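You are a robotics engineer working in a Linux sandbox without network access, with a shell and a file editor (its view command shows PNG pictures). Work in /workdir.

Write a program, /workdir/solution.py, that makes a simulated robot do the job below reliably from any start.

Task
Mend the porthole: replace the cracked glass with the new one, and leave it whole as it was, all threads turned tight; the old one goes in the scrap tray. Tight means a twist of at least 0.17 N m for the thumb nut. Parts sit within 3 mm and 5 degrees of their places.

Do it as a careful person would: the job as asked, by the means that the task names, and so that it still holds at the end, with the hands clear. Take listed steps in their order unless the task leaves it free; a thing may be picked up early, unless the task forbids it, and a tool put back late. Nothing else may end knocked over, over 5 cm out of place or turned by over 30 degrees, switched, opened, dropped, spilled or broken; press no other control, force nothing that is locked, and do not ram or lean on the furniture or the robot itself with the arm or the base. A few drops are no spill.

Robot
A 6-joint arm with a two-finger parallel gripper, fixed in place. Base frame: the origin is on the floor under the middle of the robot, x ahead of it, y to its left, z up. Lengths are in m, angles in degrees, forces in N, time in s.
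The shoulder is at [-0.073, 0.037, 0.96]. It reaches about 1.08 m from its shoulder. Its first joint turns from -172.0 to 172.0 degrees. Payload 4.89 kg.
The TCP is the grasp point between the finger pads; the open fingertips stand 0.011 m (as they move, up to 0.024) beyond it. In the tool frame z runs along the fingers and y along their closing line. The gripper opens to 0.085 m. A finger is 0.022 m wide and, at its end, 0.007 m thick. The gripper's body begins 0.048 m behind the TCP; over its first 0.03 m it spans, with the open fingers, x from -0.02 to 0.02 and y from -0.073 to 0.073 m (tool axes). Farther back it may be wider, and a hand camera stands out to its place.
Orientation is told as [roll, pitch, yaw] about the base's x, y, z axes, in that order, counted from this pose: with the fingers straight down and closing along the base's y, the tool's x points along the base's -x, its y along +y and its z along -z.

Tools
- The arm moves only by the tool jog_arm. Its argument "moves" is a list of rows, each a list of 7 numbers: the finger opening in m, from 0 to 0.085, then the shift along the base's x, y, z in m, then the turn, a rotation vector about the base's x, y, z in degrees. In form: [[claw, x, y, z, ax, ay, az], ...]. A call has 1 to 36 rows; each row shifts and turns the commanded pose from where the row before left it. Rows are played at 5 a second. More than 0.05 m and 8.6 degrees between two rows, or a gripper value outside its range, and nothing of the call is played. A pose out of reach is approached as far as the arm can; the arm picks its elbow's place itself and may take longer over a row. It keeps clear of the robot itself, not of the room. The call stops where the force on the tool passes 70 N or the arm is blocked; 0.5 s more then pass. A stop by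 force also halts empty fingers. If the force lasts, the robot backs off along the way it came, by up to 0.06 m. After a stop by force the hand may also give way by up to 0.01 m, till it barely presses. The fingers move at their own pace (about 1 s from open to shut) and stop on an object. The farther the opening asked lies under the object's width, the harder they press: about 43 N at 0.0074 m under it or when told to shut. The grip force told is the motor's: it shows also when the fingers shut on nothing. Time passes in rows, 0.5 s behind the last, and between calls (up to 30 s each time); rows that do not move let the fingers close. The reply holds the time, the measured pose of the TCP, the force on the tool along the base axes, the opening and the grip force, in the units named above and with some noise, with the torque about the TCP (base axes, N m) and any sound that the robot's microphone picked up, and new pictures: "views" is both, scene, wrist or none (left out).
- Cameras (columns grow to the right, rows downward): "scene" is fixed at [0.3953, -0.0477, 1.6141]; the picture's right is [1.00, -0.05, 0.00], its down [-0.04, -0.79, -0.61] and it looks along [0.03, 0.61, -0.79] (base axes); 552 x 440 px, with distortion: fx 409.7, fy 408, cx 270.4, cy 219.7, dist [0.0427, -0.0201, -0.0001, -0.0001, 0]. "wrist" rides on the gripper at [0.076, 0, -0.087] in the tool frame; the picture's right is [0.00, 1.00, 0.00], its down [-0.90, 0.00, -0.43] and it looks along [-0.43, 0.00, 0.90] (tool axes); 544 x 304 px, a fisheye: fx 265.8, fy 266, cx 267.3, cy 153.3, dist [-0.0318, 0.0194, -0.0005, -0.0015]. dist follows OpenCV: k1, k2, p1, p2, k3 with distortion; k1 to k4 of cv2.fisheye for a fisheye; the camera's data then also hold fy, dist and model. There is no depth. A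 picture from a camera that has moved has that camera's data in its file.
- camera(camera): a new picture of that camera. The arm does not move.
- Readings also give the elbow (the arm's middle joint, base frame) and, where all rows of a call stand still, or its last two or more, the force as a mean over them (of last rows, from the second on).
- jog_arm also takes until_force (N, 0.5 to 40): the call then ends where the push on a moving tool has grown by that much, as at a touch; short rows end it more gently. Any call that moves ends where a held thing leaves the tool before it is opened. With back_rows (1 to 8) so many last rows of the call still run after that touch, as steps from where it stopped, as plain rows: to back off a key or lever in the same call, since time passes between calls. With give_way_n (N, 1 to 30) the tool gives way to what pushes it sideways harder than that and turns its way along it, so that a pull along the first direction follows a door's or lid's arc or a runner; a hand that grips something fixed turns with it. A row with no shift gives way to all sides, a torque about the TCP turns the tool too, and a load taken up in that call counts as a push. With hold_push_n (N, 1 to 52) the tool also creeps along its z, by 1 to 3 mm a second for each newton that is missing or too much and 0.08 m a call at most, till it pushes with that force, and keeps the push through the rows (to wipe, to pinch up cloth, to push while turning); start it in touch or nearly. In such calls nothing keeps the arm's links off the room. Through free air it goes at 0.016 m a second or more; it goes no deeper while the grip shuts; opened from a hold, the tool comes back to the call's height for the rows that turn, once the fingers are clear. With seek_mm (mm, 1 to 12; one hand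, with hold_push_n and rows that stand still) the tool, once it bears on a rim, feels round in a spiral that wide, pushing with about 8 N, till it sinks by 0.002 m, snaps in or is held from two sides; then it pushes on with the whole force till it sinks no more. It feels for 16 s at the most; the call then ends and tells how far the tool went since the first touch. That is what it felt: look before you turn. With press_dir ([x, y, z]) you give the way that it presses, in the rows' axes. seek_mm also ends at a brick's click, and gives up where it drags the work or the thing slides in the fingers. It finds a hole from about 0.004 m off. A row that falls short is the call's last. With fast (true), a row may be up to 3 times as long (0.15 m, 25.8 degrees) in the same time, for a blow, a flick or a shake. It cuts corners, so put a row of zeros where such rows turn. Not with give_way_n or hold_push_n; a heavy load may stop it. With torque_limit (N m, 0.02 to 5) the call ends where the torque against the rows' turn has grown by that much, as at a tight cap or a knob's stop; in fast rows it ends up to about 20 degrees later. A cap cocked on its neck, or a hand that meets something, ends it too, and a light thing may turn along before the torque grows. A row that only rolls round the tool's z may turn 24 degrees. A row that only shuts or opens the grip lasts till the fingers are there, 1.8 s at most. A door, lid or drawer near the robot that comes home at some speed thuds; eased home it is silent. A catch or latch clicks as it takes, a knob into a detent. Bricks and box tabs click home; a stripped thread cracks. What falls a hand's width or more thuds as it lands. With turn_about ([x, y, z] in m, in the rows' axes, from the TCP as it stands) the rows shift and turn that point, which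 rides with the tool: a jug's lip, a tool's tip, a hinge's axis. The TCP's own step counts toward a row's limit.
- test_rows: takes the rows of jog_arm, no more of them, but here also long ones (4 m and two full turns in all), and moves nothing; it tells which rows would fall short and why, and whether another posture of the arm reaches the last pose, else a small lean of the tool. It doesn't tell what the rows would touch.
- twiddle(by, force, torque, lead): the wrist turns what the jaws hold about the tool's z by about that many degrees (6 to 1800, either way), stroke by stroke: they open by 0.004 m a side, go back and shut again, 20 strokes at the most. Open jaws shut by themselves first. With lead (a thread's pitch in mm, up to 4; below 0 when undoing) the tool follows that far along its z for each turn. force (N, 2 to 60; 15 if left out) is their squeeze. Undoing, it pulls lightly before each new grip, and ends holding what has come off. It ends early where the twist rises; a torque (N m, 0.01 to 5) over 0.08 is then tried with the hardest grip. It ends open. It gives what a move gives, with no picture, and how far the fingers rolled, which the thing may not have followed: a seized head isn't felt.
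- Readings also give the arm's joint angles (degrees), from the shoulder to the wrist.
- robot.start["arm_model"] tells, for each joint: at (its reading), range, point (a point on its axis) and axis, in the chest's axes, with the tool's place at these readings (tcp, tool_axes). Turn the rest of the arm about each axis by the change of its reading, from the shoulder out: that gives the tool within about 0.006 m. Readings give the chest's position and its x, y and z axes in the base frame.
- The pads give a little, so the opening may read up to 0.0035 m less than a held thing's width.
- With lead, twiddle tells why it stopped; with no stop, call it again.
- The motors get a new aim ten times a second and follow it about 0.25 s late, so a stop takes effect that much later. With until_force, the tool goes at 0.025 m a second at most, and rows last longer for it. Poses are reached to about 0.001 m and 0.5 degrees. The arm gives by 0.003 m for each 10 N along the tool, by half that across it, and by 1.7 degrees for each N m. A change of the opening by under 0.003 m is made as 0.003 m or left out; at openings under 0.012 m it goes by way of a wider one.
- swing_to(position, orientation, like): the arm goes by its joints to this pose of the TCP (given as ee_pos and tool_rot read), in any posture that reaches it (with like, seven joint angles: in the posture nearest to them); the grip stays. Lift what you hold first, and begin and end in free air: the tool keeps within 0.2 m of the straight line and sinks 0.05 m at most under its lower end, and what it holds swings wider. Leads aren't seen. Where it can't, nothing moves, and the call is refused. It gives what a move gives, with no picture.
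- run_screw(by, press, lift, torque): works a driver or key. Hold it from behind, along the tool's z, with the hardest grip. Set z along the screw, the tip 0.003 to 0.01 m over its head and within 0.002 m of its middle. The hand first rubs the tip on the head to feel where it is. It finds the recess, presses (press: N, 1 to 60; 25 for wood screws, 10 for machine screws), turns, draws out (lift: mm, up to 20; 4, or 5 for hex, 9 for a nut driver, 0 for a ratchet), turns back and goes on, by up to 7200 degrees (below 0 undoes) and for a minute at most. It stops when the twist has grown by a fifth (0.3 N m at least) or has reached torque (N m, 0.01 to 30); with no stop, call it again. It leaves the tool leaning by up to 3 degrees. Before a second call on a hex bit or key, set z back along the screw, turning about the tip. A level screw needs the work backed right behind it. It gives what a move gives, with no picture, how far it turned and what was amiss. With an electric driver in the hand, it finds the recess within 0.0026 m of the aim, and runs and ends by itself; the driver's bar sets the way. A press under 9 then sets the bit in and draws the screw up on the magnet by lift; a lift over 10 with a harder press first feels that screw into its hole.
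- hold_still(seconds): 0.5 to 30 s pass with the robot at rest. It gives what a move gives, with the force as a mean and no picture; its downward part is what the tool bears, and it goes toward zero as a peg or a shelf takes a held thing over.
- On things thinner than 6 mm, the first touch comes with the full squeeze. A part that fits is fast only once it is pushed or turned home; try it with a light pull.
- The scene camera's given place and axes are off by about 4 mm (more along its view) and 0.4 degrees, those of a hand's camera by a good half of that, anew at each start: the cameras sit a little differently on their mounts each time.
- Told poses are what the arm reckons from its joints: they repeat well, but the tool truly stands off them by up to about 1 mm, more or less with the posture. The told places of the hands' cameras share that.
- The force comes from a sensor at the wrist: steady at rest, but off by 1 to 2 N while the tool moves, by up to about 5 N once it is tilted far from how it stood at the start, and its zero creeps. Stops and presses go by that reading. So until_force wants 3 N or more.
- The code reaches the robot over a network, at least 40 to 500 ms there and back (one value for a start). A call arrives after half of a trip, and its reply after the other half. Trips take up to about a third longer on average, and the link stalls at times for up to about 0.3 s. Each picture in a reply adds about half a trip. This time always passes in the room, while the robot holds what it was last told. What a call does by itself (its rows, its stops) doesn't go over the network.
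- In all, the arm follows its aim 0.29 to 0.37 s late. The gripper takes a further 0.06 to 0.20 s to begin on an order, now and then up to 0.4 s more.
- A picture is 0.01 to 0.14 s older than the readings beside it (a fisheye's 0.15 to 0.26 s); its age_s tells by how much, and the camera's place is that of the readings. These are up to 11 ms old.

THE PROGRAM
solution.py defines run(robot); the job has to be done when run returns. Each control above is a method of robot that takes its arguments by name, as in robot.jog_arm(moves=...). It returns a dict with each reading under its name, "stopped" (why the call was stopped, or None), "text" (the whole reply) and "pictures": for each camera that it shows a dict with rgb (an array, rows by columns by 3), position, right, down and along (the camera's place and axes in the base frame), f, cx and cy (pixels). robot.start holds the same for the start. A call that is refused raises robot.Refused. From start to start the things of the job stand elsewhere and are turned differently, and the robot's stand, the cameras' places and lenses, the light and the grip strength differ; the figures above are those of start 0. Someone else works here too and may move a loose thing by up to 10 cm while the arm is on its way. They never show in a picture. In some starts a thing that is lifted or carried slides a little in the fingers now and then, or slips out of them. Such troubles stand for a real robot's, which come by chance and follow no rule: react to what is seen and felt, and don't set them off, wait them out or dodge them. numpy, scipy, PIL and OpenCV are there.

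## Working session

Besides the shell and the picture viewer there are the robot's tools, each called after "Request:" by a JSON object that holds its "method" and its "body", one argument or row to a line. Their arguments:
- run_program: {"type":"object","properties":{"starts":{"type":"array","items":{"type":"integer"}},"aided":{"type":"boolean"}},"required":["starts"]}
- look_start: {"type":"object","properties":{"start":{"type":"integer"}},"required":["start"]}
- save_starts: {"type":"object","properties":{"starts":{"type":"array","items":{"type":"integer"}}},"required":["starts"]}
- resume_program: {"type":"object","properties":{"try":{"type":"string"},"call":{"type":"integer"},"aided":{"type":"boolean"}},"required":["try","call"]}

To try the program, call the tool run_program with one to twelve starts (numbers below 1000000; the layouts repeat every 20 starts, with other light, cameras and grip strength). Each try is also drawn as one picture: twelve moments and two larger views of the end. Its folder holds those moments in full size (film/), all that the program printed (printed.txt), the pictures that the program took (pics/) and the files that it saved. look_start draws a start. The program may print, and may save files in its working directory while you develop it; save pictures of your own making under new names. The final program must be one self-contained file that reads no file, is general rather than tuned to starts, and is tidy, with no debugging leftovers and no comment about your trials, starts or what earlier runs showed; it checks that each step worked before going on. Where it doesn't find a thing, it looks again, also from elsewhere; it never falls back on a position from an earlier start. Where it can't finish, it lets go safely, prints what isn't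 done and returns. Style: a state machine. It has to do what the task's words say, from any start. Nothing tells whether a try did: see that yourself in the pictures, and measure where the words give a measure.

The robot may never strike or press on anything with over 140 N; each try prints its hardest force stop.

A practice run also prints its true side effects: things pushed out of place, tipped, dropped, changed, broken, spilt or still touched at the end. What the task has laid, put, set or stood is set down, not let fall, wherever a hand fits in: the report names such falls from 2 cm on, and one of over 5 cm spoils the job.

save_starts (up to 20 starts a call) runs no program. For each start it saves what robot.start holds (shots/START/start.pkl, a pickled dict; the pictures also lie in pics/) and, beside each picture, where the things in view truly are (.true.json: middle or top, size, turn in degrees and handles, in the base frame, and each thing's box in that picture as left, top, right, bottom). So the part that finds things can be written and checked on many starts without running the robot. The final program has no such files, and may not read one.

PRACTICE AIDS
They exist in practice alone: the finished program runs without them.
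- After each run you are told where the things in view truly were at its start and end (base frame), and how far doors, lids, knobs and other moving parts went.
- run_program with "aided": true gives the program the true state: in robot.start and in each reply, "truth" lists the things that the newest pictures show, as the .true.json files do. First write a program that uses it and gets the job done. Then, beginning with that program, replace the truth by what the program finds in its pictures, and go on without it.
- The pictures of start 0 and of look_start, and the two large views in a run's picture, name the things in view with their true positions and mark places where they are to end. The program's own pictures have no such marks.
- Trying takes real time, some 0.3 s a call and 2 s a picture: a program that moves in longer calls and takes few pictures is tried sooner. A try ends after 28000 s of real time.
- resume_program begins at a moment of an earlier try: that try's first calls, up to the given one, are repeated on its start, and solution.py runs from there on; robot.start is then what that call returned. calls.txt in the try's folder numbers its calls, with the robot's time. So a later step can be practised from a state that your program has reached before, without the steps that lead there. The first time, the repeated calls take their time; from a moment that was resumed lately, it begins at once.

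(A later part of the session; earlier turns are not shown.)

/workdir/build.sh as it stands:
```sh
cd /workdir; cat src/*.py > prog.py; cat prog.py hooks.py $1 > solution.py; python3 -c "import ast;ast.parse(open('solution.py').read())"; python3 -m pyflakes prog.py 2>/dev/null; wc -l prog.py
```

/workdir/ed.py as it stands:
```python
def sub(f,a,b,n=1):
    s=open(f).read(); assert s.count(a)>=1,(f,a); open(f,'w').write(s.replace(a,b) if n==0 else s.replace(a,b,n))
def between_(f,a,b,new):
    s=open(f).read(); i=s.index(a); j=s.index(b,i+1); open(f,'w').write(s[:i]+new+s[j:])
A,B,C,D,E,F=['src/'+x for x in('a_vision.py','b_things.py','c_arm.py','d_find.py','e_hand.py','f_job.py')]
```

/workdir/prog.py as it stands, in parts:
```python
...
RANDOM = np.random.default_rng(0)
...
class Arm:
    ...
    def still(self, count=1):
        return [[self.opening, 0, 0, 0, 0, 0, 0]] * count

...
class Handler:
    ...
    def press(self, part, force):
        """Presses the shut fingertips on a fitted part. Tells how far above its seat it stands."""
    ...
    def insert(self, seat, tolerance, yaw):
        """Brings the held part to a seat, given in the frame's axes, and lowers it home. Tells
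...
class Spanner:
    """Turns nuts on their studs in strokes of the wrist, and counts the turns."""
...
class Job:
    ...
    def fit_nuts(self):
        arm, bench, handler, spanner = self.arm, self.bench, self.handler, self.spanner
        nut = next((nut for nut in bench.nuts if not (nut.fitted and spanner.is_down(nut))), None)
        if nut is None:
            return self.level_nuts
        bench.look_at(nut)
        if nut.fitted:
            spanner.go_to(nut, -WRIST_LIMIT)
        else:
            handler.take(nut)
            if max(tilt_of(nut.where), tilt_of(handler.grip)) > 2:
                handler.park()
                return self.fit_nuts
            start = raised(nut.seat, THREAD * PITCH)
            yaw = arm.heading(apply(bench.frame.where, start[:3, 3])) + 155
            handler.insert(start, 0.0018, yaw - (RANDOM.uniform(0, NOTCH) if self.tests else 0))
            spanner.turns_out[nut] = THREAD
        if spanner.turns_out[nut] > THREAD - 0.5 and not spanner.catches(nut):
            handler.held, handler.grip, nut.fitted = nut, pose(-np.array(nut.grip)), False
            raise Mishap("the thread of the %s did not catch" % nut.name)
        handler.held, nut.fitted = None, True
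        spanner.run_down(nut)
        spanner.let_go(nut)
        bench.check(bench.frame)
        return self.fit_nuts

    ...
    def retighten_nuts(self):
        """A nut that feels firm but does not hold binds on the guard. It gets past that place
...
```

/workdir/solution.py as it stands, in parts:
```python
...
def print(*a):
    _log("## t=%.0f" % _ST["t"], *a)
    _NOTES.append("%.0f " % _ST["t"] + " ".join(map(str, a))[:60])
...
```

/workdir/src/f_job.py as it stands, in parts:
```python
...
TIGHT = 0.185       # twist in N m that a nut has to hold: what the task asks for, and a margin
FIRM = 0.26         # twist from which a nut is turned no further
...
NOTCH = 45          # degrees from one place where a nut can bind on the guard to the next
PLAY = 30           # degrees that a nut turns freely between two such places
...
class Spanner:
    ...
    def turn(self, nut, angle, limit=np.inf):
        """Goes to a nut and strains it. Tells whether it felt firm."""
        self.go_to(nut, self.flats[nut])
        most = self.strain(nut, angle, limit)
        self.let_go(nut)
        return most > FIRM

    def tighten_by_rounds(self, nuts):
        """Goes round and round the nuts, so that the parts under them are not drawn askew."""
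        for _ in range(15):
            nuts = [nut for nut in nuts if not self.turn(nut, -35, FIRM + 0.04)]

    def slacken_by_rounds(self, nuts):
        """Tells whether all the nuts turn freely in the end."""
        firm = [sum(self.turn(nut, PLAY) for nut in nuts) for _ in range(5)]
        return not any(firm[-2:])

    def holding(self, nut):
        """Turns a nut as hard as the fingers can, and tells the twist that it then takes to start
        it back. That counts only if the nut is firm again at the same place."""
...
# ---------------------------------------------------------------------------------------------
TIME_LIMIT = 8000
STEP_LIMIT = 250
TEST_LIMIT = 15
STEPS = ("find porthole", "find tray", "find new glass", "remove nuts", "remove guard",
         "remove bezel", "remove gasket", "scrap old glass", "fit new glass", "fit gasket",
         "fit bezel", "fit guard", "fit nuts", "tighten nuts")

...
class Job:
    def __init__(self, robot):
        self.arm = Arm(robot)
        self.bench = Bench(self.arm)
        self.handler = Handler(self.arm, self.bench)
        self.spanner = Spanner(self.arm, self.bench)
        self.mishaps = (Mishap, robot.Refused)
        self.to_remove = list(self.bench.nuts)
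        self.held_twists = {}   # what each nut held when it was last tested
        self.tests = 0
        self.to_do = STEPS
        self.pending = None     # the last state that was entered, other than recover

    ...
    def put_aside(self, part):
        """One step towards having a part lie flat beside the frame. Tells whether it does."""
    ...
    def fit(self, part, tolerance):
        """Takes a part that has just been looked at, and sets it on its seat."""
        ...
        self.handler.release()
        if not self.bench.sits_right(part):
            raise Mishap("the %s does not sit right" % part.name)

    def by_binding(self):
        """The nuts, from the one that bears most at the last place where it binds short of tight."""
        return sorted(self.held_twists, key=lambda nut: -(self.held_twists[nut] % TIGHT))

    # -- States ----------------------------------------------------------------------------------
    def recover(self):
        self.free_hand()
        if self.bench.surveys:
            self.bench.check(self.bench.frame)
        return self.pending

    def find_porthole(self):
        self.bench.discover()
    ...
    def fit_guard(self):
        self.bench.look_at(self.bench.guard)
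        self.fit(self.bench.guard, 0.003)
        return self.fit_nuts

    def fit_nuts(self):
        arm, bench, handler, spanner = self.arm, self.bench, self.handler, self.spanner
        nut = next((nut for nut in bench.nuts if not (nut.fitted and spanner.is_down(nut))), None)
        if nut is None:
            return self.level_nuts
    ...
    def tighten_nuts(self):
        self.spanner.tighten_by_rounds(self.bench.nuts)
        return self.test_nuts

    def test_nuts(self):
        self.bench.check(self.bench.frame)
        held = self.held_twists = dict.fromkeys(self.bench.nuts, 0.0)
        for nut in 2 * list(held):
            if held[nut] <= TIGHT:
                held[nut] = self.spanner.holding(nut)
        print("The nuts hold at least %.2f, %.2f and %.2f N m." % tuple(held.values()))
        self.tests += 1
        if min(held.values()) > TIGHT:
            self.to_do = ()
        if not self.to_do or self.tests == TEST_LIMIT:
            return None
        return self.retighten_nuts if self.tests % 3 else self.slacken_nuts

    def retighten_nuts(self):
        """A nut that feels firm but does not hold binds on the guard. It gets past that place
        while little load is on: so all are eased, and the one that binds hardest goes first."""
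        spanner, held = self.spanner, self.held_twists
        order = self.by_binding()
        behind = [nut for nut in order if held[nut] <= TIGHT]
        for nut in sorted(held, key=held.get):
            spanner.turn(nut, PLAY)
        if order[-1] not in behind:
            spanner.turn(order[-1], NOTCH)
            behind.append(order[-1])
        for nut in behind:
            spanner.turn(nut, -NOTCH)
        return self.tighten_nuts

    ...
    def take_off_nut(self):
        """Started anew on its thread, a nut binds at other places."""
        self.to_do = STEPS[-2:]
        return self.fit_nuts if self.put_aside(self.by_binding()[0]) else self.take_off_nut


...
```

```bash
cd /workdir && cp -r src src_v20 && cat > e41.py <<'E'
from ed import *
between_(F,"    def tighten_by_rounds(","    def slacken_by_rounds(",'''    def tighten_by_rounds(self, nuts):
        """Goes round and round the nuts, so that the parts under them are not drawn askew, and
        for few rounds only once one of them stands still. Tells the nuts that feel firm."""
        firm, spare_rounds = [], 3
        for _ in range(15):
            firm += [nut for nut in nuts if nut not in firm and self.turn(nut, -35, FIRM + 0.04)]
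            spare_rounds -= bool(firm)
            if len(firm) == len(nuts) or spare_rounds < 0:
                break
        return firm

''')
sub(F,"TIME_LIMIT = 8000\n","TIME_LIMIT = 4800\n")
sub(F,"TEST_LIMIT = 15\n","TEST_LIMIT = 9\n")
sub(F,"""        self.tests = 0
""","""        self.binding = []       # nuts, from the one that binds hardest short of being tight
        self.tests = 0
""")
between_(F,"    def by_binding(","    # -- States","")
sub(F,"""        self.fit(self.bench.guard, 0.003)
        return self.fit_nuts
""","""        self.fit(self.bench.guard, 0.003)
        return self.press_home

    def press_home(self):
        self.handler.press(self.bench.guard, 38)
        return self.fit_nuts
""")
sub(F,'''"fit bezel", "fit guard", "fit nuts"''','''"fit bezel", "fit guard", "press home", "fit nuts"''')
sub(F,"""        self.spanner.tighten_by_rounds(self.bench.nuts)
        return self.test_nuts
""","""        self.binding = self.spanner.tighten_by_rounds(self.bench.nuts)
        return self.slacken_nuts if 0 < len(self.binding) < len(self.bench.nuts) else self.test_nuts
""")
sub(F,"""        self.tests += 1
""","""        self.binding = sorted(held, key=lambda nut: -(held[nut] % TIGHT))
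        self.tests += 1
""")
between_(F,"        order = self.by_binding()","        for nut in behind:",'''        behind = [nut for nut in self.binding if held[nut] <= TIGHT]
        for nut in sorted(held, key=held.get):
            spanner.turn(nut, PLAY)
        for nut in self.binding[-1:] if self.tests % 3 == 1 else self.binding:
            if nut not in behind:
                spanner.turn(nut, NOTCH)
                behind.append(nut)
''')
sub(F,"self.put_aside(self.by_binding()[0])","self.put_aside(self.binding[0])")
E
python3 e41.py && bash build.sh && diff src_v20/f_job.py src/f_job.py; cat src/b_things.py src/d_find.py
```

```text
1962 prog.py
122c122,124
<         """Goes round and round the nuts, so that the parts under them are not drawn askew."""
---
>         """Goes round and round the nuts, so that the parts under them are not drawn askew, and
>         for few rounds only once one of them stands still. Tells the nuts that feel firm."""
>         firm, spare_rounds = [], 3
124c126,130
<             nuts = [nut for nut in nuts if not self.turn(nut, -35, FIRM + 0.04)]
---
>             firm += [nut for nut in nuts if nut not in firm and self.turn(nut, -35, FIRM + 0.04)]
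>             spare_rounds -= bool(firm)
>             if len(firm) == len(nuts) or spare_rounds < 0:
>                 break
>         return firm
151c157
< TIME_LIMIT = 8000
---
> TIME_LIMIT = 4800
153c159
< TEST_LIMIT = 15
---
> TEST_LIMIT = 9
156c162
<          "fit bezel", "fit guard", "fit nuts", "tighten nuts")
---
>          "fit bezel", "fit guard", "press home", "fit nuts", "tighten nuts")
171a178
>         self.binding = []       # nuts, from the one that binds hardest short of being tight
247,250d253
<     def by_binding(self):
<         """The nuts, from the one that bears most at the last place where it binds short of tight."""
<         return sorted(self.held_twists, key=lambda nut: -(self.held_twists[nut] % TIGHT))
< 
340a344,347
>         return self.press_home
> 
>     def press_home(self):
>         self.handler.press(self.bench.guard, 38)
381,382c388,389
<         self.spanner.tighten_by_rounds(self.bench.nuts)
<         return self.test_nuts
---
>         self.binding = self.spanner.tighten_by_rounds(self.bench.nuts)
>         return self.slacken_nuts if 0 < len(self.binding) < len(self.bench.nuts) else self.test_nuts
390a398
>         self.binding = sorted(held, key=lambda nut: -(held[nut] % TIGHT))
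402,403c410
<         order = self.by_binding()
<         behind = [nut for nut in order if held[nut] <= TIGHT]
---
>         behind = [nut for nut in self.binding if held[nut] <= TIGHT]
406,408c413,416
<         if order[-1] not in behind:
<             spanner.turn(order[-1], NOTCH)
<             behind.append(order[-1])
---
>         for nut in self.binding[-1:] if self.tests % 3 == 1 else self.binding:
>             if nut not in behind:
>                 spanner.turn(nut, NOTCH)
>                 behind.append(nut)
420c428
<         return self.fit_nuts if self.put_aside(self.by_binding()[0]) else self.take_off_nut
---
>         return self.fit_nuts if self.put_aside(self.binding[0]) else self.take_off_nut


# ---------------------------------------------------------------------------------------------
# The things of the job. Each has its origin in the middle of its underside. Its marks are what
# the cameras look for; its blocks are convex lumps that the hand has to keep clear of.
# ---------------------------------------------------------------------------------------------
TABLE = 0.74
STUD_CIRCLE = 0.047
STUD_TOP = 0.069
LUG = (STUD_CIRCLE, 0, 0)


def drum(radius, low, high, centre=(0, 0, 0)):
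    return np.array([polar(radius, angle, z) + centre
                     for z in (low, high) for angle in range(0, 360, 30)])


def around(times, *blocks):
    return [apply(pose(yaw=360 * i / times), block) for block in blocks for i in range(times)]


def hoop(inner, outer, height):
    return around(12, np.array([polar(radius, angle, z) for radius in (inner, outer)
                                for angle in (-16, 16) for z in (0, height)]))


def glass_rim(z, side):
    """The near half of the upper rim shines, and so does the far half of the lower one, which
    refraction lifts to half height."""
    marks = ring(RIDGE, 0.0254, z, 40)
    marks[:, 6:9] = marks[:, 9:12] = side * 0.98 * marks[:, :3] * (1, 1, 0) / 0.0254 + 0.19 * UP
    return marks


def knurl(radius, z, count):
    """Upright lines round a wall."""
    marks = ring(EDGE, radius, z, count, face=0)
    marks[:, 3:6] = UP
    return marks


def side_on(marks):
    """The marks, showing only where their face is turned almost fully to the camera."""
    return marks * np.r_[[1] * 6, [0.19] * 6, 1]


class Thing:
    """Something on the table. It looks the same in as many turns about z as it has folds."""
    belly = 0.0     # depth of what may cling to its underside

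    def __init__(self, name):
        self.name = name
        self.where = None


class Frame(Thing):
    folds = 1
    marks = np.vstack([ring(EDGE, 0.0706, 0.0288, 72), ring(BRASS, 0.063, 0.028, 18),
                       repeated(4, line(EDGE, (0.0845, -0.07, 0.0184), (0.0845, 0.07, 0.0184), 16),
                                ring(WOOD, 0.009, 0.02, 3, centre=(0.068, 0.068, 0)))])
    blocks = [box((-0.085, 0.085), (-0.085, 0.085), (0, 0.02)), drum(0.072, 0, 0.028),
              *hoop(0.027, 0.031, 0.032), *around(3, drum(0.003, 0, STUD_TOP, LUG))]
    assembled = np.vstack([marks, ring(EDGE, 0.0076, 0.076, 12),
                           repeated(3, ring(HOLE, 0.0033, 0.074, 10, centre=LUG))])


class Tray(Thing):
    folds = 2
    floor = 0.004
    marks = repeated(2, line(EDGE, (0.06, -0.05, 0.031), (0.06, 0.05, 0.031), 12),
                     line(EDGE, (-0.045, 0.065, 0.031), (0.045, 0.065, 0.031), 12),
                     ring(RED, 0.047, 0.02, 8, span=(0, 180)))
    blocks = [box((-0.06, 0.06), (-0.065, 0.065), (0, floor)),
              *around(2, box((0.056, 0.06), (-0.065, 0.065), (0, 0.032)),
                      box((-0.06, 0.06), (0.061, 0.065), (0, 0.032)))]


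class Board(Thing):
    folds = 4
    marks = repeated(4, line(EDGE, (0.115, -0.105, 0.009), (0.115, 0.105, 0.009), 12),
                     line(EDGE, (0.109, -0.1, 0.009), (0.109, 0.1, 0.009), 11),
                     line(GREY, (0.097, -0.1, 0.01), (0.097, 0.1, 0.01), 5))
    blocks = [box((-0.115, 0.115), (-0.115, 0.115), (0, 0.01))]


class Part(Thing):
    """A part of the porthole. It is taken across its width with the TCP at grip, and belongs at
    seat in the axes of its holder. While it is fitted there, it goes where the holder goes."""
    folds = 0       # a round part has none
    waist = 0.005   # height of its middle
    steepest = 50   # the most that it may lean when it lies loose
    askew = 4       # the most that it may seem to lean in its seat
    sure = 0.6      # agreement at which a find needs no second opinion
    core = np.zeros((0, 3))     # points well inside it, where nothing else can be

    def __init__(self, name, holder, seat, fitted=True):
        super().__init__(name)
        self.holder, self.seat, self.fitted = holder, seat, fitted
        self.corners = np.vstack(self.blocks)
        self.attempts = 0       # how often in a row a step with it has failed


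class Nut(Part):
    radius, width, opening, squeeze, grip = 0.0125, 0.0245, 0.036, 0.016, (0, 0, 0.031)
    waist, steepest = 0.0095, 180
    marks = np.vstack([ring(EDGE, 0.0121, 0.014, 24, wall=True), ring(HOLE, 0.0031, 0.014, 12),
                       ring(BRASS, 0.008, 0.014, 8), ring(BRASS, 0.0122, waist, 8, face=0),
                       ring(EDGE, 0.0121, 0.0055, 24, face=-1, wall=True),
                       ring(EDGE, 0.0068, 0, 12, face=-1), ring(HOLE, 0.003, 0, 12, face=-1),
                       ring(BRASS, 0.0095, 0.005, 8, face=-1),
                       side_on(ring(EDGE, 0.0068, 0, 24, face=0)),
                       side_on(ring(BRASS, 0.0068, 0.002, 12, face=0)),
                       side_on(knurl(0.0122, waist, 36))])
    blocks = [drum(0.0125, 0.005, 0.014), drum(0.007, 0, 0.005)]
    core = ring(BRASS, 0.0075, waist, 8)[:, :3]


class Guard(Part):
    radius, width, opening, squeeze, grip = 0.056, 0.0157, 0.030, 0.006, (0, 0, 0.037)
    folds = 3
    marks = np.vstack([ring(EDGE, 0.0077, 0.02, 12), ring(GREY, 0.004, 0.02, 4),
                       repeated(3, ring(EDGE, 0.0089, 0.004, 12, centre=LUG, span=(-155, 155)),
                                ring(HOLE, 0.0033, 0.004, 6, centre=LUG),
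                                ring(GREY, 0.006, 0.004, 5, centre=LUG),
                                line(GREY, (0.012, 0, 0.012), (0.036, 0, 0.004), 3))])
    blocks = [drum(0.008, 0.006, 0.02),
              *around(3, drum(0.009, 0, 0.004, LUG),
                      box((0.008, 0.024), (-0.002, 0.002), (0.008, 0.013)),
                      box((0.024, 0.04), (-0.002, 0.002), (0.003, 0.008)))]


class Bezel(Part):
    radius, width, opening, squeeze, grip = 0.056, 0.060, 0.072, 0.050, (0.002, 0, 0.021)
    folds = 3
    belly = 0.008
    marks = np.vstack([ring(EDGE, 0.0199, 0.009, 30), ring(BRASS, 0.025, 0.009, 12),
                       repeated(3, ring(EDGE, 0.0295, 0.009, 10, span=(16, 104)),
                                ring(EDGE, 0.0088, 0.009, 10, centre=LUG, span=(-130, 130)),
                                ring(HOLE, 0.0035, 0.009, 6, centre=LUG),
                                line(EDGE, (0.031, 0.0061, 0.009), (0.04, 0.0061, 0.009), 2),
                                line(EDGE, (0.031, -0.0061, 0.009), (0.04, -0.0061, 0.009), 2),
                                ring(BRASS, 0.006, 0.009, 3, centre=LUG))])
    blocks = [*hoop(0.02, 0.03, 0.009),
              *around(3, drum(0.009, 0, 0.009, LUG), box((0.03, 0.04), (-0.006, 0.006), (0, 0.009)))]


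class Gasket(Part):
    """It is soft, so it is taken by its wall, with one finger inside. The bezel presses it home."""
    radius, width, opening, squeeze, grip = 0.029, 0.0115, 0.022, 0.005, (0, 0.0235, 0.0262)
    askew, sure = 8, 0.5
    marks = np.vstack([ring(EDGE, 0.0288, 0.008, 36, wall=True), ring(EDGE, 0.021, 0.008, 30),
                       ring(RED, 0.025, 0.008, 16)])
    blocks = hoop(0.021, 0.029, 0.008)


class Glass(Part):
    radius, width, opening, squeeze, grip = 0.026, 0.0518, 0.066, 0.043, (0, 0, 0.029)
    sure = 0.7
    marks = np.vstack([glass_rim(0.0163, 1), glass_rim(0.0075, -1)])
    blocks = [drum(0.026, 0, 0.016)]


class Relief:
    """The heights of the table and of some things on it, on a grid of millimetres."""
    SIZE = 1600
    CORNER = np.array([-0.3, -0.5])

    def __init__(self, things):
        self.grid = np.full((self.SIZE, self.SIZE), TABLE, np.float32)
        self.blocks = [apply(thing.where, block) for thing in things if thing.where is not None
                       for block in thing.blocks]
        for block in sorted(self.blocks, key=lambda corners: corners[:, 2].max()):
            hull = cv2.convexHull(self.cells(block).astype(np.int32))
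            cv2.fillConvexPoly(self.grid, hull, float(block[:, 2].max()))

    def solid(self):
        """The space that the things fill, in layers of cubes of two millimetres."""
        solid = np.zeros((50, self.SIZE // 2, self.SIZE // 2), np.uint8)
        for block in self.blocks:
            hull = cv2.convexHull(self.cells(block).astype(np.int32) // 2)
            for layer in solid[self.layers(block).min():self.layers(block).max() + 1]:
                cv2.fillConvexPoly(layer, hull, 1)
        return solid

    @staticmethod
    def layers(points):
        return np.clip((points[..., 2] - TABLE) * 500 - 0.25, 0, 49).astype(int)

    def inside(self, points):
        cells = self.cells(points) // 2
        return self.solid[self.layers(points), cells[..., 1], cells[..., 0]] > 0

    def cells(self, points):
        return np.clip((points[..., :2] - self.CORNER) * 1000 + 0.5, 0, self.SIZE - 1).astype(int)

    def height(self, points):
        cells = self.cells(points)
        return self.grid[cells[..., 1], cells[..., 0]]

    def clearance(self, points):
        return (points[..., 2] - self.height(points)).min(-1)

    def highest(self, place, radius):
        """The greatest height within a radius of a place."""
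        column, row = self.cells(place)
        reach = int(1000 * radius)
        rows, columns = np.ogrid[-reach:reach + 1, -reach:reach + 1]
        patch = self.grid[row - reach:row + reach + 1, column - reach:column + reach + 1]
        return float(patch[np.hypot(rows, columns) <= reach].max())


def placed(points, poses):
    """Up to sixty of the points, at each of many poses."""
    points = points[::1 + len(points) // 60]
    return points @ poses[:, :3, :3].transpose(0, 2, 1) + poses[:, None, :3, 3]


def strewn(centre, radius, count, leans=0.0):
    """Random poses on the table within a radius of a centre, leaning by the given angles."""
    reach, angle = radius * np.sqrt(RANDOM.random(count)), RANDOM.uniform(0, 2 * np.pi, count)
    spins = RANDOM.uniform(0, 360, (2, count))
    poses = np.tile(pose((0, 0, TABLE)), (count, 1, 1))
    angles = np.c_[spins[0], np.broadcast_to(leans, count), spins[1]]
    poses[:, :3, :3] = Rotation.from_euler("zyz", angles, degrees=True).as_matrix()
    poses[:, :2, 3] = centre[:2] + np.c_[reach * np.cos(angle), reach * np.sin(angle)]
    return poses


def fallen(part, centre, radius, count, relief):
    """Random poses in which a part might have come to rest on the relief."""
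    if isinstance(part, Nut):
        leans = RANDOM.choice([0, 0, 180, 180, 42, 90, -1, -1], count)
        leans = np.where(leans < 0, np.degrees(np.arccos(RANDOM.uniform(-1, 1, count))), leans)
    else:
        leans = np.abs(RANDOM.normal(0, 18, count)) * (RANDOM.random(count) < 0.6)
    poses = strewn(centre, radius, count, leans)
    for batch in batches(poses):
        batch[:, 2, 3] -= relief.clearance(placed(part.corners, batch))
    poses[:, 2, 3] += part.belly * RANDOM.integers(2, size=count)
    return poses


# ---------------------------------------------------------------------------------------------
# Knowing where things are
# ---------------------------------------------------------------------------------------------
HOVER = 0.12        # height of the TCP over the table at which the fingers clear the porthole
LIKELY = 0.42       # agreement below which a find is no find
CELL = 0.004        # step of the map of the table
LOOM = 2.2          # how steeply an unknown thing is taken to rise from its outline
OUTLINE = 0.5       # weight of a nut's outline beside the agreement of its lines
ALL_ROUND = (-135, -45, 45, 135)


def pulled_in(place, limit):
    """The place, brought nearer to the robot if it lies beyond that distance."""
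    scale = min(1.0, limit / np.linalg.norm(place[:2]))
    return np.array([place[0] * scale, place[1] * scale, place[2]])


def hovering(hand):
    """The hand's pose, raised over the top of everything and brought within easy reach."""
    place = pulled_in(np.r_[hand[:2, 3], max(hand[2, 3], TABLE + HOVER)], 0.925)
    return pose(place - hand[:3, 3]) @ hand


def depth_inside(region):
    """For each cell of the table's map, how far it lies inside a region."""
    padded = np.pad(region, 1).astype(np.uint8)
    return CELL * cv2.distanceTransform(padded, cv2.DIST_L2, 5)[1:-1, 1:-1]


def turned_like(where, model, folds):
    """Of the poses in which a thing looks the same, the one that is nearest to a model pose."""
    if not folds:
        axis = where[:3, 2]
< truncated lines 342-398 >
... camera swung round it by each of the turns."""
        self.arm.opening = WIDE
        spot = np.r_[place[:2], max(TABLE + HOVER - 0.02, place[2] + height)]
        middle = self.arm.heading(spot)
        turns = sorted(turns, reverse=bool(self.arm.wrist < 0))
        return [self.view_from(spot, middle + turn) for turn in turns]

    def overviews(self, centre):
        """Three views from high up along the table, from a little elsewhere each time."""
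        self.arm.opening = WIDE
        middle = np.r_[centre[:2], TABLE + 0.28] - polar(0.03, 137.5 * self.surveys)
        self.surveys += 1
        sides = sorted((-0.2, 0.0, 0.2), reverse=bool(self.arm.aim[1, 3] > centre[1]))
        return [self.view_from(middle + (0, side, 0), 0, 18) for side in sides]

    def spot(self, thing, views, centre, radius):
        """The best fit of the frame, the tray or the board within a radius of a centre."""
        seeds = strewn(centre, radius, int(3000 + 150000 * radius ** 2))
        where, score = search(thing.marks, seeds, views, 2 * LEVEL)[0]
        if thing.where is not None:
            where = turned_like(where, thing.where, 4 if thing is self.frame else thing.folds)
        return where, score

    def follow(self, thing, views, least=0.0):
        """Finds the frame, the tray or the board anew in views of its place, and tells whether
        that worked. A shift of less than least is put down to the views."""
        for radius in (0.01, 0.14):
            where, score = self.spot(thing, views, thing.where[:3, 3], radius)
            if score > LIKELY:
                if apart(where, thing.where) >= least:
                    self.place(thing, where)
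                return True
        return False

    def check(self, thing):
        """Looks where the frame or the tray stands now."""
        self.arm.opening = WIDE
        for _ in range(3):
            before = thing.where
            height = HOVER if thing is self.frame else 0.17
            yaw = yaw_of(before) if thing is self.frame else self.arm.heading(before[:3, 3])
            view = self.view_from(before[:3, 3] + height * UP, yaw)
            if not self.follow(thing, [view]):
                self.survey()
            elif apart(before, thing.where) < 0.01:
                return
        raise Mishap("the %s is not to be found" % thing.name)

    def discover(self):
        """Finds the frame roughly: in the scene picture, else by looking round with the hand."""
        centre = np.array([0.5, 0.2, TABLE])
        scene = View(self.arm.robot.camera(camera="scene")["pictures"]["scene"])
        where, score = self.spot(self.frame, [scene], centre, 0.7)
        for angle in (35, 70, 0, -35, -70):
            if score > LIKELY:
                break
            place = polar(0.7, angle, TABLE + 0.3)
            where, score = self.spot(self.frame, [self.view_from(place, angle, 18)], place, 0.35)
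        if score <= LIKELY:
            raise Mishap("the porthole is not to be found")
        self.place(self.frame, where)

    def calibrate(self):
        """Views the whole porthole from four sides. That tells which way it faces, and how the
        wrist camera really sits on the hand."""
        place = self.frame.where[:3, 3]
        far = self.views_of(place, 0.2, (0,))
        where, score = search(Frame.marks, strewn(place, 0.03, 5000), far, LEVEL + UPRIGHT)[0]
        if score < LIKELY:
            raise Mishap("the porthole is not where it seemed to be")
        self.arm.mount = raised(self.arm.mount, TABLE - where[2, 3])
        self.place(self.frame, raised(where, TABLE - where[2, 3]))
        views = far + self.views_of(self.frame.where[:3, 3], HOVER, ALL_ROUND)
        spreads = np.r_[[0.003] * 3, [0.006] * 3, 0.003, 0.003, 0.03]

        def fitted(marks, start):
            def place(x):
                for view in views:
                    view.camera = view.hand @ nudged(self.arm.mount, x[:6])
                return nudged(start, np.r_[x[6:8], 0, 0, 0, x[8]])
            x = adjust(marks, place, views, spreads, (7, 6, 5, 4, 3, 2, 2, 1.5, 1.5))
            return place(x), nudged(self.arm.mount, x[:6])

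        where = fitted(Frame.marks, self.frame.where)[0]
        holes = Frame.assembled[Frame.assembled[:, 12] == HOLE]
        where = max((where @ pose(yaw=90 * i) for i in range(4)),
                    key=lambda option: agreement(holes, option, views))
        where, mount = fitted(Frame.assembled, where)
        if min(agreement(marks, where, views) for marks in (Frame.marks, holes)) < LIKELY:
            raise Mishap("the views of the porthole do not agree")
        self.arm.mount = mount
        self.place(self.frame, where)
        self.remember(views[1:])

    def remember(self, views):
        self.album = [(view, np.linalg.inv(self.frame.where) @ view.hand) for view in views]

    def changes(self):
        """Views that show only what is new on the frame; brass is hard to make out on brass."""
        self.arm.opening = WIDE
        return [self.arm.look(*self.travel(self.frame.where @ hand)).against(earlier)
                for earlier, hand in self.album]

    def survey(self):
        """Looks over the table for the frame, the tray, the board and the bare cloth between."""
        centre = self.frame.where[:3, 3]
        views = self.overviews(centre)
        for thing in (self.frame, self.tray, self.board):
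            if thing.where is None or not self.follow(thing, views):
                where, score = self.spot(thing, views, centre, 0.45)
                if score > LIKELY:
                    self.place(thing, where)
        steps = np.arange(-0.44, 0.44, CELL)
        self.spots = np.dstack(np.meshgrid(centre[0] + steps, centre[1] + steps, TABLE))
        green = [np.nan_to_num(view.share(GREEN, self.spots)) for view in views]
        self.bare = cv2.medianBlur((np.max(green, axis=0) > 0.5).astype(np.uint8), 3) > 0
        known = self.bare | (self.relief().height(self.spots) > TABLE + 0.001)
        self.unknown = TABLE + np.minimum(LOOM * depth_inside(~known), 0.24)
        return views

    def free_spots(self, part, room):
        """Places on the bare table with that much room round them, nearest to the part first."""
        free = self.bare & (self.relief(part).height(self.spots) < TABLE + 0.001)
        roomy = (depth_inside(free) > room) & (np.linalg.norm(self.spots[..., :2], axis=2) < 0.88)
        spots = self.spots[::2, ::2][roomy[::2, ::2]]
        return spots[np.argsort(np.linalg.norm(spots - part.where[:3, 3], axis=1))]

    def shun(self, part):
        """Strikes the place of a part off the bare table: something may lie under it."""
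        if self.bare is not None:
            self.bare &= np.linalg.norm((self.spots - part.where[:3, 3])[..., :2], axis=2) > part.radius

    def candidates(self, part, views, centre, radius):
        """Fits of a loose part within a radius of a centre, best first. It has to rest on
        something, and cannot be where something else is."""
        relief = self.relief(part)
        twins = [other.where[:3, 3] for other in self.parts if type(other) is type(part)
                 and other is not part and other.where is not None]

        def plausible(poses):
            corners, places = placed(part.corners, poses), poses[:, :3, 3]
            possible = ((corners[..., 2].min(1) > TABLE - 0.004)
                        & (np.linalg.norm(places[:, :2] - centre[:2], axis=1) < radius + 0.01)
                        & (poses[:, 2, 2] >= np.cos(np.radians(part.steepest + 0.1)) - 1e-3)
                        & ~relief.inside(placed(part.core, poses)).any(1))
            for twin in twins:
                possible &= np.linalg.norm(places - twin, axis=1) > 0.9 * part.radius
            afloat = np.maximum(relief.clearance(corners) - part.belly - 0.004, 0)
            strange = self.headroom(places) < -0.05
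            return possible * np.where(strange, 0.6, 1) / (1 + (afloat / 0.01) ** 2)

        seeds = fallen(part, centre, radius, int(min(20000 + 3e6 * radius ** 2, 90000)), relief)
        if part.where is not None:
            seeds = np.vstack([seeds, scattered(part.where[None], 500, FREE)])
        found = search(part.marks, seeds, views, FREE, plausible, 0.005 + radius / 10)
        if isinstance(part, Nut):
            found += [refine(part.marks, found[0][0] @ pose(2 * height * UP, pitch=180), views, FREE)
                      for height in (0.007, part.waist)]
        fits = [self.levelled(part, fit, views, relief) for fit in found]
        if isinstance(part, Nut):
            fits = [(where, score + OUTLINE * (np.mean([view.contrast(part.blocks, where)
                                                        for view in views]) - 0.5))
                    for where, score in fits]
        fits = [(where, score * plausible(where[None])[0]) for where, score in fits]
        return sorted(fits, key=lambda fit: -fit[1])

    @staticmethod
    def levelled(part, fit, views, relief):
        """The fit with the part lying flat, unless the views speak for a tilt. On even ground a
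        nut cannot lean just a little."""
        where, score = fit
        middle = part.corners.mean(0)
        flat = pose(yaw=yaw_of(where)) if where[2, 2] > 0 else pose(pitch=180)
        flat[:3, 3] = apply(where, middle) - flat[:3, :3] @ middle
        flat, flat_score = refine(part.marks, flat, views, FREE * (1, 1, 1, 1e-3, 1e-3, 1))
        even = np.ptp(relief.height(apply(flat, part.corners))) < 0.002
        doubt = 0.25 if isinstance(part, Nut) and even and abs(where[2, 2]) > 0.9 else 0.05
        return (flat, flat_score) if flat_score > score - doubt else fit

    def examine(self, part, place):
        """The best fit of a part in close views of a place."""
        fit = self.candidates(part, self.views_of(place, 0.1, (-50, 50)), place, 0.035)[0]
        found = fit[0][:3, 3]
        if fit[1] > part.sure - 0.25 and np.linalg.norm((found - place)[:2]) > 0.02:
            fit = self.candidates(part, self.views_of(found, 0.1, (-50, 50)), found, 0.02)[0]
        return fit

    def specks(self, nut, views):
        """Places on the table where the views show a lone speck of brass, the clearest first."""
        steps = np.arange(-1.0, 1.0, CELL)
        spots = np.dstack(np.meshgrid(steps, steps, TABLE + 0.008))
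        brass = [np.nan_to_num(view.share(BRASS, spots)).astype(np.float32) for view in views]
        lone = np.sort([blur(share, 1.5) - 2 * blur(share, 6) for share in brass], axis=0)[-2:].mean(0)
        peaks = (lone == cv2.dilate(lone, np.ones((9, 9)))) & (lone > 0.12)
        peaks &= np.linalg.norm(spots[..., :2], axis=2) > 0.35
        for other in self.nuts:
            if other is not nut:
                peaks &= np.linalg.norm(spots - other.where[:3, 3], axis=2) > 0.022
        return spots[peaks][np.argsort(-lone[peaks])][:3]

    def sightings(self, part):
        """Fits of a loose part in a widening search: where it was last, on the frame, round the
        last place or else on the parts board, and anywhere on the table."""
        middle, tried = self.frame.where[:3, 3], []

        def closer_looks(views, centre, radius, count):
            places = [where[:3, 3] for where, _ in self.candidates(part, views, centre, radius)]
            if isinstance(part, Nut):
                places = [*self.specks(part, views), *places[:2]]
            for place in places[:count]:
                if all(np.linalg.norm(place - other) > 0.015 for other in tried):
                    tried.append(place)
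                    yield self.examine(part, place)

        if part.where is not None:
            yield self.examine(part, part.where[:3, 3])
            if isinstance(part, Nut):
                yield self.astray_on_frame(part)
        near = self.board.where if part.where is None else part.where
        if near is not None:
            views = self.views_of(near[:3, 3], 0.19, (-90, 0, 90))
            yield from closer_looks(views, near[:3, 3], 0.165, 4)
        yield from closer_looks(self.survey(), middle, 0.42, 6)
        if isinstance(part, Nut):
            scene = View(self.arm.robot.camera(camera="scene")["pictures"]["scene"])
            for place in self.specks(part, [scene]):
                yield self.examine(part, place)

    def astray_on_frame(self, nut):
        """The best fit of a nut among what is new on the frame, where it shows no outline."""
        changes = self.changes()
        where, score = self.candidates(nut, changes, self.frame.where[:3, 3], 0.11)[0]
        if score > 0.12:
            views = changes + self.views_of(where[:3, 3], 0.1, (-50, 50))
            where, score = self.candidates(nut, views, where[:3, 3], 0.012)[0]
        return where, score + OUTLINE * 0.6

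    def locate(self, part):
        """Searches for a loose part till it is found for sure, or takes the best likely find."""
        where, best = None, 0.0
        for fit in self.sightings(part):
            if fit[1] > best:
                where, best = fit
            if best > part.sure:
                break
        if best < part.sure - 0.18:
            raise Mishap("the %s is not to be found" % part.name)
        part.where = turned_like(where, part.where, part.folds)

    def look_at(self, part):
        """Brings the part's place up to date. A loose nut may turn out to be on its stud."""
        if part.fitted:
            self.check(part.holder)
            return
        self.locate(part)
        if isinstance(part, Nut):
            off = np.linalg.inv(self.frame.where @ part.seat) @ part.where
            part.fitted = bool(np.linalg.norm(off[:2, 3]) < 0.003 and -0.003 < off[2, 3] < 0.012
                               and tilt_of(off) < 12)

    def lies_aside(self, part):
        """Whether the part lies flat, neither on the frame nor in the tray."""
        ground = Relief([self.frame, self.tray]).height(part.where[:3, 3])
        return not part.fitted and tilt_of(part.where) < 5 and ground < TABLE + 0.001

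    def gasket_clings(self):
        """Whether the bezel, lying flat, has the gasket under it."""
        place = self.bezel.where[:3, 3]
        return place[2] - self.relief(self.bezel, self.gasket).highest(place, 0.025) > Bezel.belly / 2

    def sits_right(self, part):
        """Checks by sight whether a part sits in its seat on the frame, and notes it if so."""
        views = self.views_of(self.frame.where[:3, 3], HOVER, ALL_ROUND)
        if not self.follow(self.frame, views):
            raise Mishap("the frame is not where it was")
        seat = self.frame.where @ part.seat
        where, score = refine(part.marks, seat, views, FREE)
        off = np.linalg.inv(seat) @ where
        if (score < min(LIKELY, part.sure - 0.15) or np.linalg.norm(off[:3, 3]) > 0.003
                or tilt_of(off) > part.askew):
            return False
        part.fitted, part.where = True, seat
        self.remember(views)
        return True
```

```bash
cd /workdir && python3 - <<'E'
from ed import *
sub(F,"(RANDOM.uniform(0, NOTCH) if self.tests else 0)","(RANDOM.uniform(0, NOTCH) if self.binding else 0)")
E
bash build.sh && cp prog.py solution.py && grep -n "by_binding" solution.py; python3 - <<'E'
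import sys; sys.path.insert(0,'/workdir')
import solution as s
# dry run of the tightening logic with a stub
class N:
    def __init__(s,n): s.n=n
    def __repr__(s): return s.n
nuts=[N(x) for x in 'ABC']
for need in ([5,4,4],[9,1,9],[4,1,4],[20,20,20]):
    c={n:0 for n in nuts}
    sp=s.Spanner.__new__(s.Spanner)
    def turn(n,a,l=0):
        c[n]+=1; return c[n]>=need[nuts.index(n)]
    sp.turn=turn
    print(need,sp.tighten_by_rounds(nuts),c)
j=s.Job.__new__(s.Job)
class S:
    def turn(s,n,a): print(n,a,end='; ')
j.spanner=S()
for t in (1,2):
    j.tests=t; j.held_twists=dict(zip(nuts,(.38,.11,.41))); j.binding=sorted(nuts,key=lambda n:-(j.held_twists[n]%s.TIGHT))
    print(j.retighten_nuts().__name__)
E
```

```text
1962 prog.py
[5, 4, 4] [B, C, A] {A: 5, B: 4, C: 4}
[9, 1, 9] [B] {A: 4, B: 1, C: 4}
[4, 1, 4] [B, A, C] {A: 4, B: 1, C: 4}
[20, 20, 20] [] {A: 15, B: 15, C: 15}
B 30; A 30; C 30; A 45; B -45; A -45; tighten_nuts
B 30; A 30; C 30; C 45; A 45; B -45; C -45; A -45; tighten_nuts
```

Request:
{"method": "run_program", "body": {
  "starts": [524,525,526,527,528,529,530,531,532,533,534,535],
  "aided": false
}}

```text
start 524: the program ran to its end; ended at 2754 s after 1004 calls; force stops 0; side effects: none; picture: runs/041_start524/film.png
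truly, at the start (base frame, m): porthole frame middle [0.678, 0.577, 0.774], turned -91.0 degrees; glass middle [0.551, 0.432, 0.754], turned 103.0 degrees; porthole gasket middle [0.678, 0.577, 0.783], turned -91.0 degrees; porthole bezel middle [0.689, 0.577, 0.792], turned -91.0 degrees; porthole guard middle [0.689, 0.577, 0.806], turned -91.0 degrees; thumb nut middle [0.725, 0.577, 0.807], turned -91.0 degrees; thumb nut middle [0.655, 0.618, 0.807], turned -91.0 degrees; thumb nut middle [0.654, 0.537, 0.807], turned -91.0 degrees; cracked glass middle [0.678, 0.577, 0.776], turned -91.0 degrees; scrap top [0.599, 0.773, 0.744], turned -89.0 degrees; orange plug middle [0.598, 0.065, 0.746], turned -90.0 degrees; orange plug middle [0.598, 0.035, 0.746], turned -90.0 degrees; red plug middle [0.598, 0.095, 0.746], turned -90.0 degrees; yellow plug middle [0.598, 0.005, 0.746], turned -90.0 degrees; red plug middle [0.598, 0.125, 0.746], turned -90.0 degrees; yellow plug middle [0.598, -0.025, 0.746], turned -90.0 degrees
truly, at the end (base frame, m): porthole frame middle [0.679, 0.578, 0.774], turned -91.0 degrees; glass middle [0.679, 0.578, 0.776], turned 107.0 degrees; porthole gasket middle [0.679, 0.578, 0.783], turned -91.0 degrees; porthole bezel middle [0.692, 0.579, 0.792], turned -91.0 degrees; porthole guard middle [0.691, 0.577, 0.806], turned -91.0 degrees; thumb nut middle [0.558, 0.576, 0.747], turned -46.0 degrees; thumb nut middle [0.558, 0.625, 0.747], turned -46.0 degrees; thumb nut middle [0.557, 0.529, 0.747], turned -46.0 degrees; cracked glass middle [0.6, 0.751, 0.752], turned 0.0 degrees; scrap top [0.599, 0.773, 0.744], turned -89.0 degrees; porthole parts board middle [0.675, 0.33, 0.745], turned -90.0 degrees; scrap tray middle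 [0.599, 0.773, 0.756], turned -89.0 degrees; leaflet middle [0.939, 0.545, 0.873], turned -88.0 degrees; duster middle [0.698, 0.919, 0.76], its own corners [[0.58, 0.924, 0.741], [0.701, 0.978, 0.741], [0.81, 0.839, 0.765], [0.778, 0.933, 0.758]], 21% lying open; white plug middle [0.596, 0.185, 0.746], turned -90.0 degrees; white lead middle [0.698, 0.17, 0.743]
not to be felt
press home: the guard is not to be felt
press home: the guard is not to be felt
press home: the guard is not to be felt
press home: the guard is not to be felt
press home: the guard is not to be felt
press home: the guard is not to be felt
press home: the guard is not to be felt
press home: the guard is not to be felt
press home: the guard is not to be felt
press home: the guard is not to be felt
press home: the guard is not to be felt
press home: the guard is not to be felt
press home: the guard is not to be felt
press home: the guard is not to be felt
press home: the guard is not to be felt
press home: the guard is not to be felt
press home: the guard is not to be felt
press home: the guard is not to be felt
press home: the guard is not to be felt
press home: the guard is not to be felt
press home: the guard is not to be felt
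press home: the guard is not to be felt
press home: the guard is not to be felt
press home: the guard is not to be felt
press home: the guard is not to be felt
press home: the guard is not to be felt
press home: the guard is not to be felt
press home: the guard is not to be felt
press home: the guard is not to be felt
press home: the guard is not to be felt
press home: the guard is not to be felt
press home: the guard is not to be felt
press home: the guard is not to be felt
press home: the guard is not to be felt
press home: the guard is not to be felt
press home: the guard is not to be felt
press home: the guard is not to be felt
press home: the guard is not to be felt
press home: the guard is not to be felt
press home: the guard is not to be felt
press home: the guard is not to be felt
press home: the guard is not to be felt
press home: the guard is not to be felt
press home: the guard is not to be felt
press home: the guard is not to be felt
press home: the guard is not to be felt
press home: the guard is not to be felt
press home: the guard is not to be felt
press home: the guard is not to be felt
press home: the guard is not to be felt
press home: the guard is not to be felt
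press home: the guard is not to be felt
press home: the guard is not to be felt
press home: the guard is not to be felt
press home: the guard is not to be felt
press home: the guard is not to be felt
press home: the guard is not to be felt
press home: the guard is not to be felt
press home: the guard is not to be felt
press home: the guard is not to be felt
press home: the guard is not to be felt
Not done: press home, fit nuts, tighten nuts

start 525: the program ran to its end; ended at 2622 s after 1284 calls; force stops 0; side effects: none; picture: runs/041_start525/film.png
truly, at the start (base frame, m): porthole frame middle [0.473, 0.475, 0.774], turned -91.0 degrees; glass middle [0.743, 0.348, 0.754], turned 73.0 degrees; porthole gasket middle [0.473, 0.475, 0.783], turned -91.0 degrees; porthole bezel middle [0.484, 0.475, 0.792], turned -91.0 degrees; porthole guard middle [0.484, 0.475, 0.806], turned -91.0 degrees; thumb nut middle [0.52, 0.475, 0.807], turned -91.0 degrees; thumb nut middle [0.449, 0.516, 0.807], turned -91.0 degrees; thumb nut middle [0.449, 0.434, 0.807], turned -91.0 degrees; cracked glass middle [0.472, 0.475, 0.776], turned -91.0 degrees; scrap top [0.624, 0.663, 0.744], turned -87.0 degrees
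truly, at the end (base frame, m): porthole frame middle [0.471, 0.475, 0.774], turned -90.0 degrees; glass middle [0.471, 0.475, 0.776], turned 36.0 degrees; porthole gasket middle [0.471, 0.475, 0.783], turned -89.0 degrees; porthole bezel middle [0.483, 0.475, 0.792], turned -89.0 degrees; porthole guard middle [0.483, 0.475, 0.806], turned -89.0 degrees; thumb nut middle [0.518, 0.475, 0.807], turned 89.0 degrees; thumb nut middle [0.447, 0.516, 0.807], turned 178.0 degrees; thumb nut middle [0.447, 0.434, 0.807], turned 117.0 degrees; cracked glass middle [0.623, 0.663, 0.752], turned 3.0 degrees; scrap top [0.624, 0.663, 0.744], turned -87.0 degrees; scrap tray middle [0.624, 0.663, 0.756], turned -87.0 degrees; porthole parts board middle [0.649, 0.235, 0.745], turned -97.0 degrees; duster middle [0.648, 0.819, 0.76], its own corners [[0.53, 0.824, 0.741], [0.651, 0.878, 0.741], [0.76, 0.739, 0.765], [0.728, 0.833, 0.758]], 21% lying open
The nuts hold at least 0.23, 0.24 and 0.09 N m.
The nuts hold at least 0.23, 0.33 and 0.06 N m.
The nuts hold at least 0.22, 0.18 and 0.32 N m.
fit nuts: the second nut does not go home
The nuts hold at least 0.21, 0.26 and 0.30 N m.
Done: the porthole has its new glass and is tight; the old glass is in the tray.

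start 526: the program ran to its end; ended at 3124 s after 1002 calls; force stops 0; side effects: none; picture: runs/041_start526/film.png
truly, at the start (base frame, m): porthole frame middle [0.567, 0.465, 0.774], turned -85.0 degrees; glass middle [0.671, 0.29, 0.758], turned 87.0 degrees; porthole gasket middle [0.567, 0.465, 0.783], turned -85.0 degrees; porthole bezel middle [0.579, 0.466, 0.792], turned -85.0 degrees; porthole guard middle [0.579, 0.466, 0.806], turned -85.0 degrees; thumb nut middle [0.614, 0.469, 0.807], turned -85.0 degrees; thumb nut middle [0.54, 0.503, 0.807], turned -85.0 degrees; thumb nut middle [0.547, 0.422, 0.807], turned -85.0 degrees; cracked glass middle [0.567, 0.465, 0.776], turned -85.0 degrees; scrap top [0.625, 0.659, 0.744], turned -93.0 degrees
truly, at the end (base frame, m): porthole frame middle [0.57, 0.466, 0.774], turned -84.0 degrees; glass middle [0.569, 0.466, 0.776], turned 92.0 degrees; porthole gasket middle [0.57, 0.466, 0.783], turned -85.0 degrees; porthole bezel middle [0.582, 0.468, 0.792], turned -84.0 degrees; porthole guard middle [0.581, 0.467, 0.806], turned -84.0 degrees; thumb nut middle [0.695, 0.464, 0.747], turned -48.0 degrees; thumb nut middle [0.502, 0.577, 0.747], turned -44.0 degrees; thumb nut middle [0.455, 0.385, 0.747], turned -49.0 degrees; cracked glass middle [0.625, 0.66, 0.752], turned -5.0 degrees; scrap top [0.625, 0.659, 0.744], turned -93.0 degrees; scrap tray middle [0.625, 0.659, 0.756], turned -93.0 degrees; porthole parts board middle [0.631, 0.224, 0.745], turned -90.0 degrees; leaflet middle [0.891, 0.399, 0.873], turned -91.0 degrees; duster middle [0.648, 0.819, 0.76], its own corners [[0.53, 0.824, 0.741], [0.651, 0.878, 0.741], [0.76, 0.739, 0.765], [0.728, 0.833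, 0.758]], 21% lying open; white plug middle [0.546, 0.085, 0.746], turned -90.0 degrees
not to be felt
press home: the guard is not to be felt
press home: the guard is not to be felt
press home: the guard is not to be felt
press home: the guard is not to be felt
press home: the guard is not to be felt
press home: the guard is not to be felt
press home: the guard is not to be felt
press home: the guard is not to be felt
press home: the guard is not to be felt
press home: the guard is not to be felt
press home: the guard is not to be felt
press home: the guard is not to be felt
press home: the guard is not to be felt
press home: the guard is not to be felt
press home: the guard is not to be felt
press home: the guard is not to be felt
press home: the guard is not to be felt
press home: the guard is not to be felt
press home: the guard is not to be felt
press home: the guard is not to be felt
press home: the guard is not to be felt
press home: the guard is not to be felt
press home: the guard is not to be felt
press home: the guard is not to be felt
press home: the guard is not to be felt
press home: the guard is not to be felt
press home: the guard is not to be felt
press home: the guard is not to be felt
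press home: the guard is not to be felt
press home: the guard is not to be felt
press home: the guard is not to be felt
press home: the guard is not to be felt
press home: the guard is not to be felt
press home: the guard is not to be felt
press home: the guard is not to be felt
press home: the guard is not to be felt
press home: the guard is not to be felt
press home: the guard is not to be felt
press home: the guard is not to be felt
press home: the guard is not to be felt
press home: the guard is not to be felt
press home: the guard is not to be felt
press home: the guard is not to be felt
press home: the guard is not to be felt
press home: the guard is not to be felt
press home: the guard is not to be felt
press home: the guard is not to be felt
press home: the guard is not to be felt
press home: the guard is not to be felt
press home: the guard is not to be felt
press home: the guard is not to be felt
press home: the guard is not to be felt
press home: the guard is not to be felt
press home: the guard is not to be felt
press home: the guard is not to be felt
press home: the guard is not to be felt
press home: the guard is not to be felt
press home: the guard is not to be felt
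press home: the guard is not to be felt
press home: the guard is not to be felt
press home: the guard is not to be felt
Not done: press home, fit nuts, tighten nuts

start 527: the program ran to its end; ended at 1913 s after 871 calls; force stops 0; side effects: none; picture: runs/041_start527/film.png
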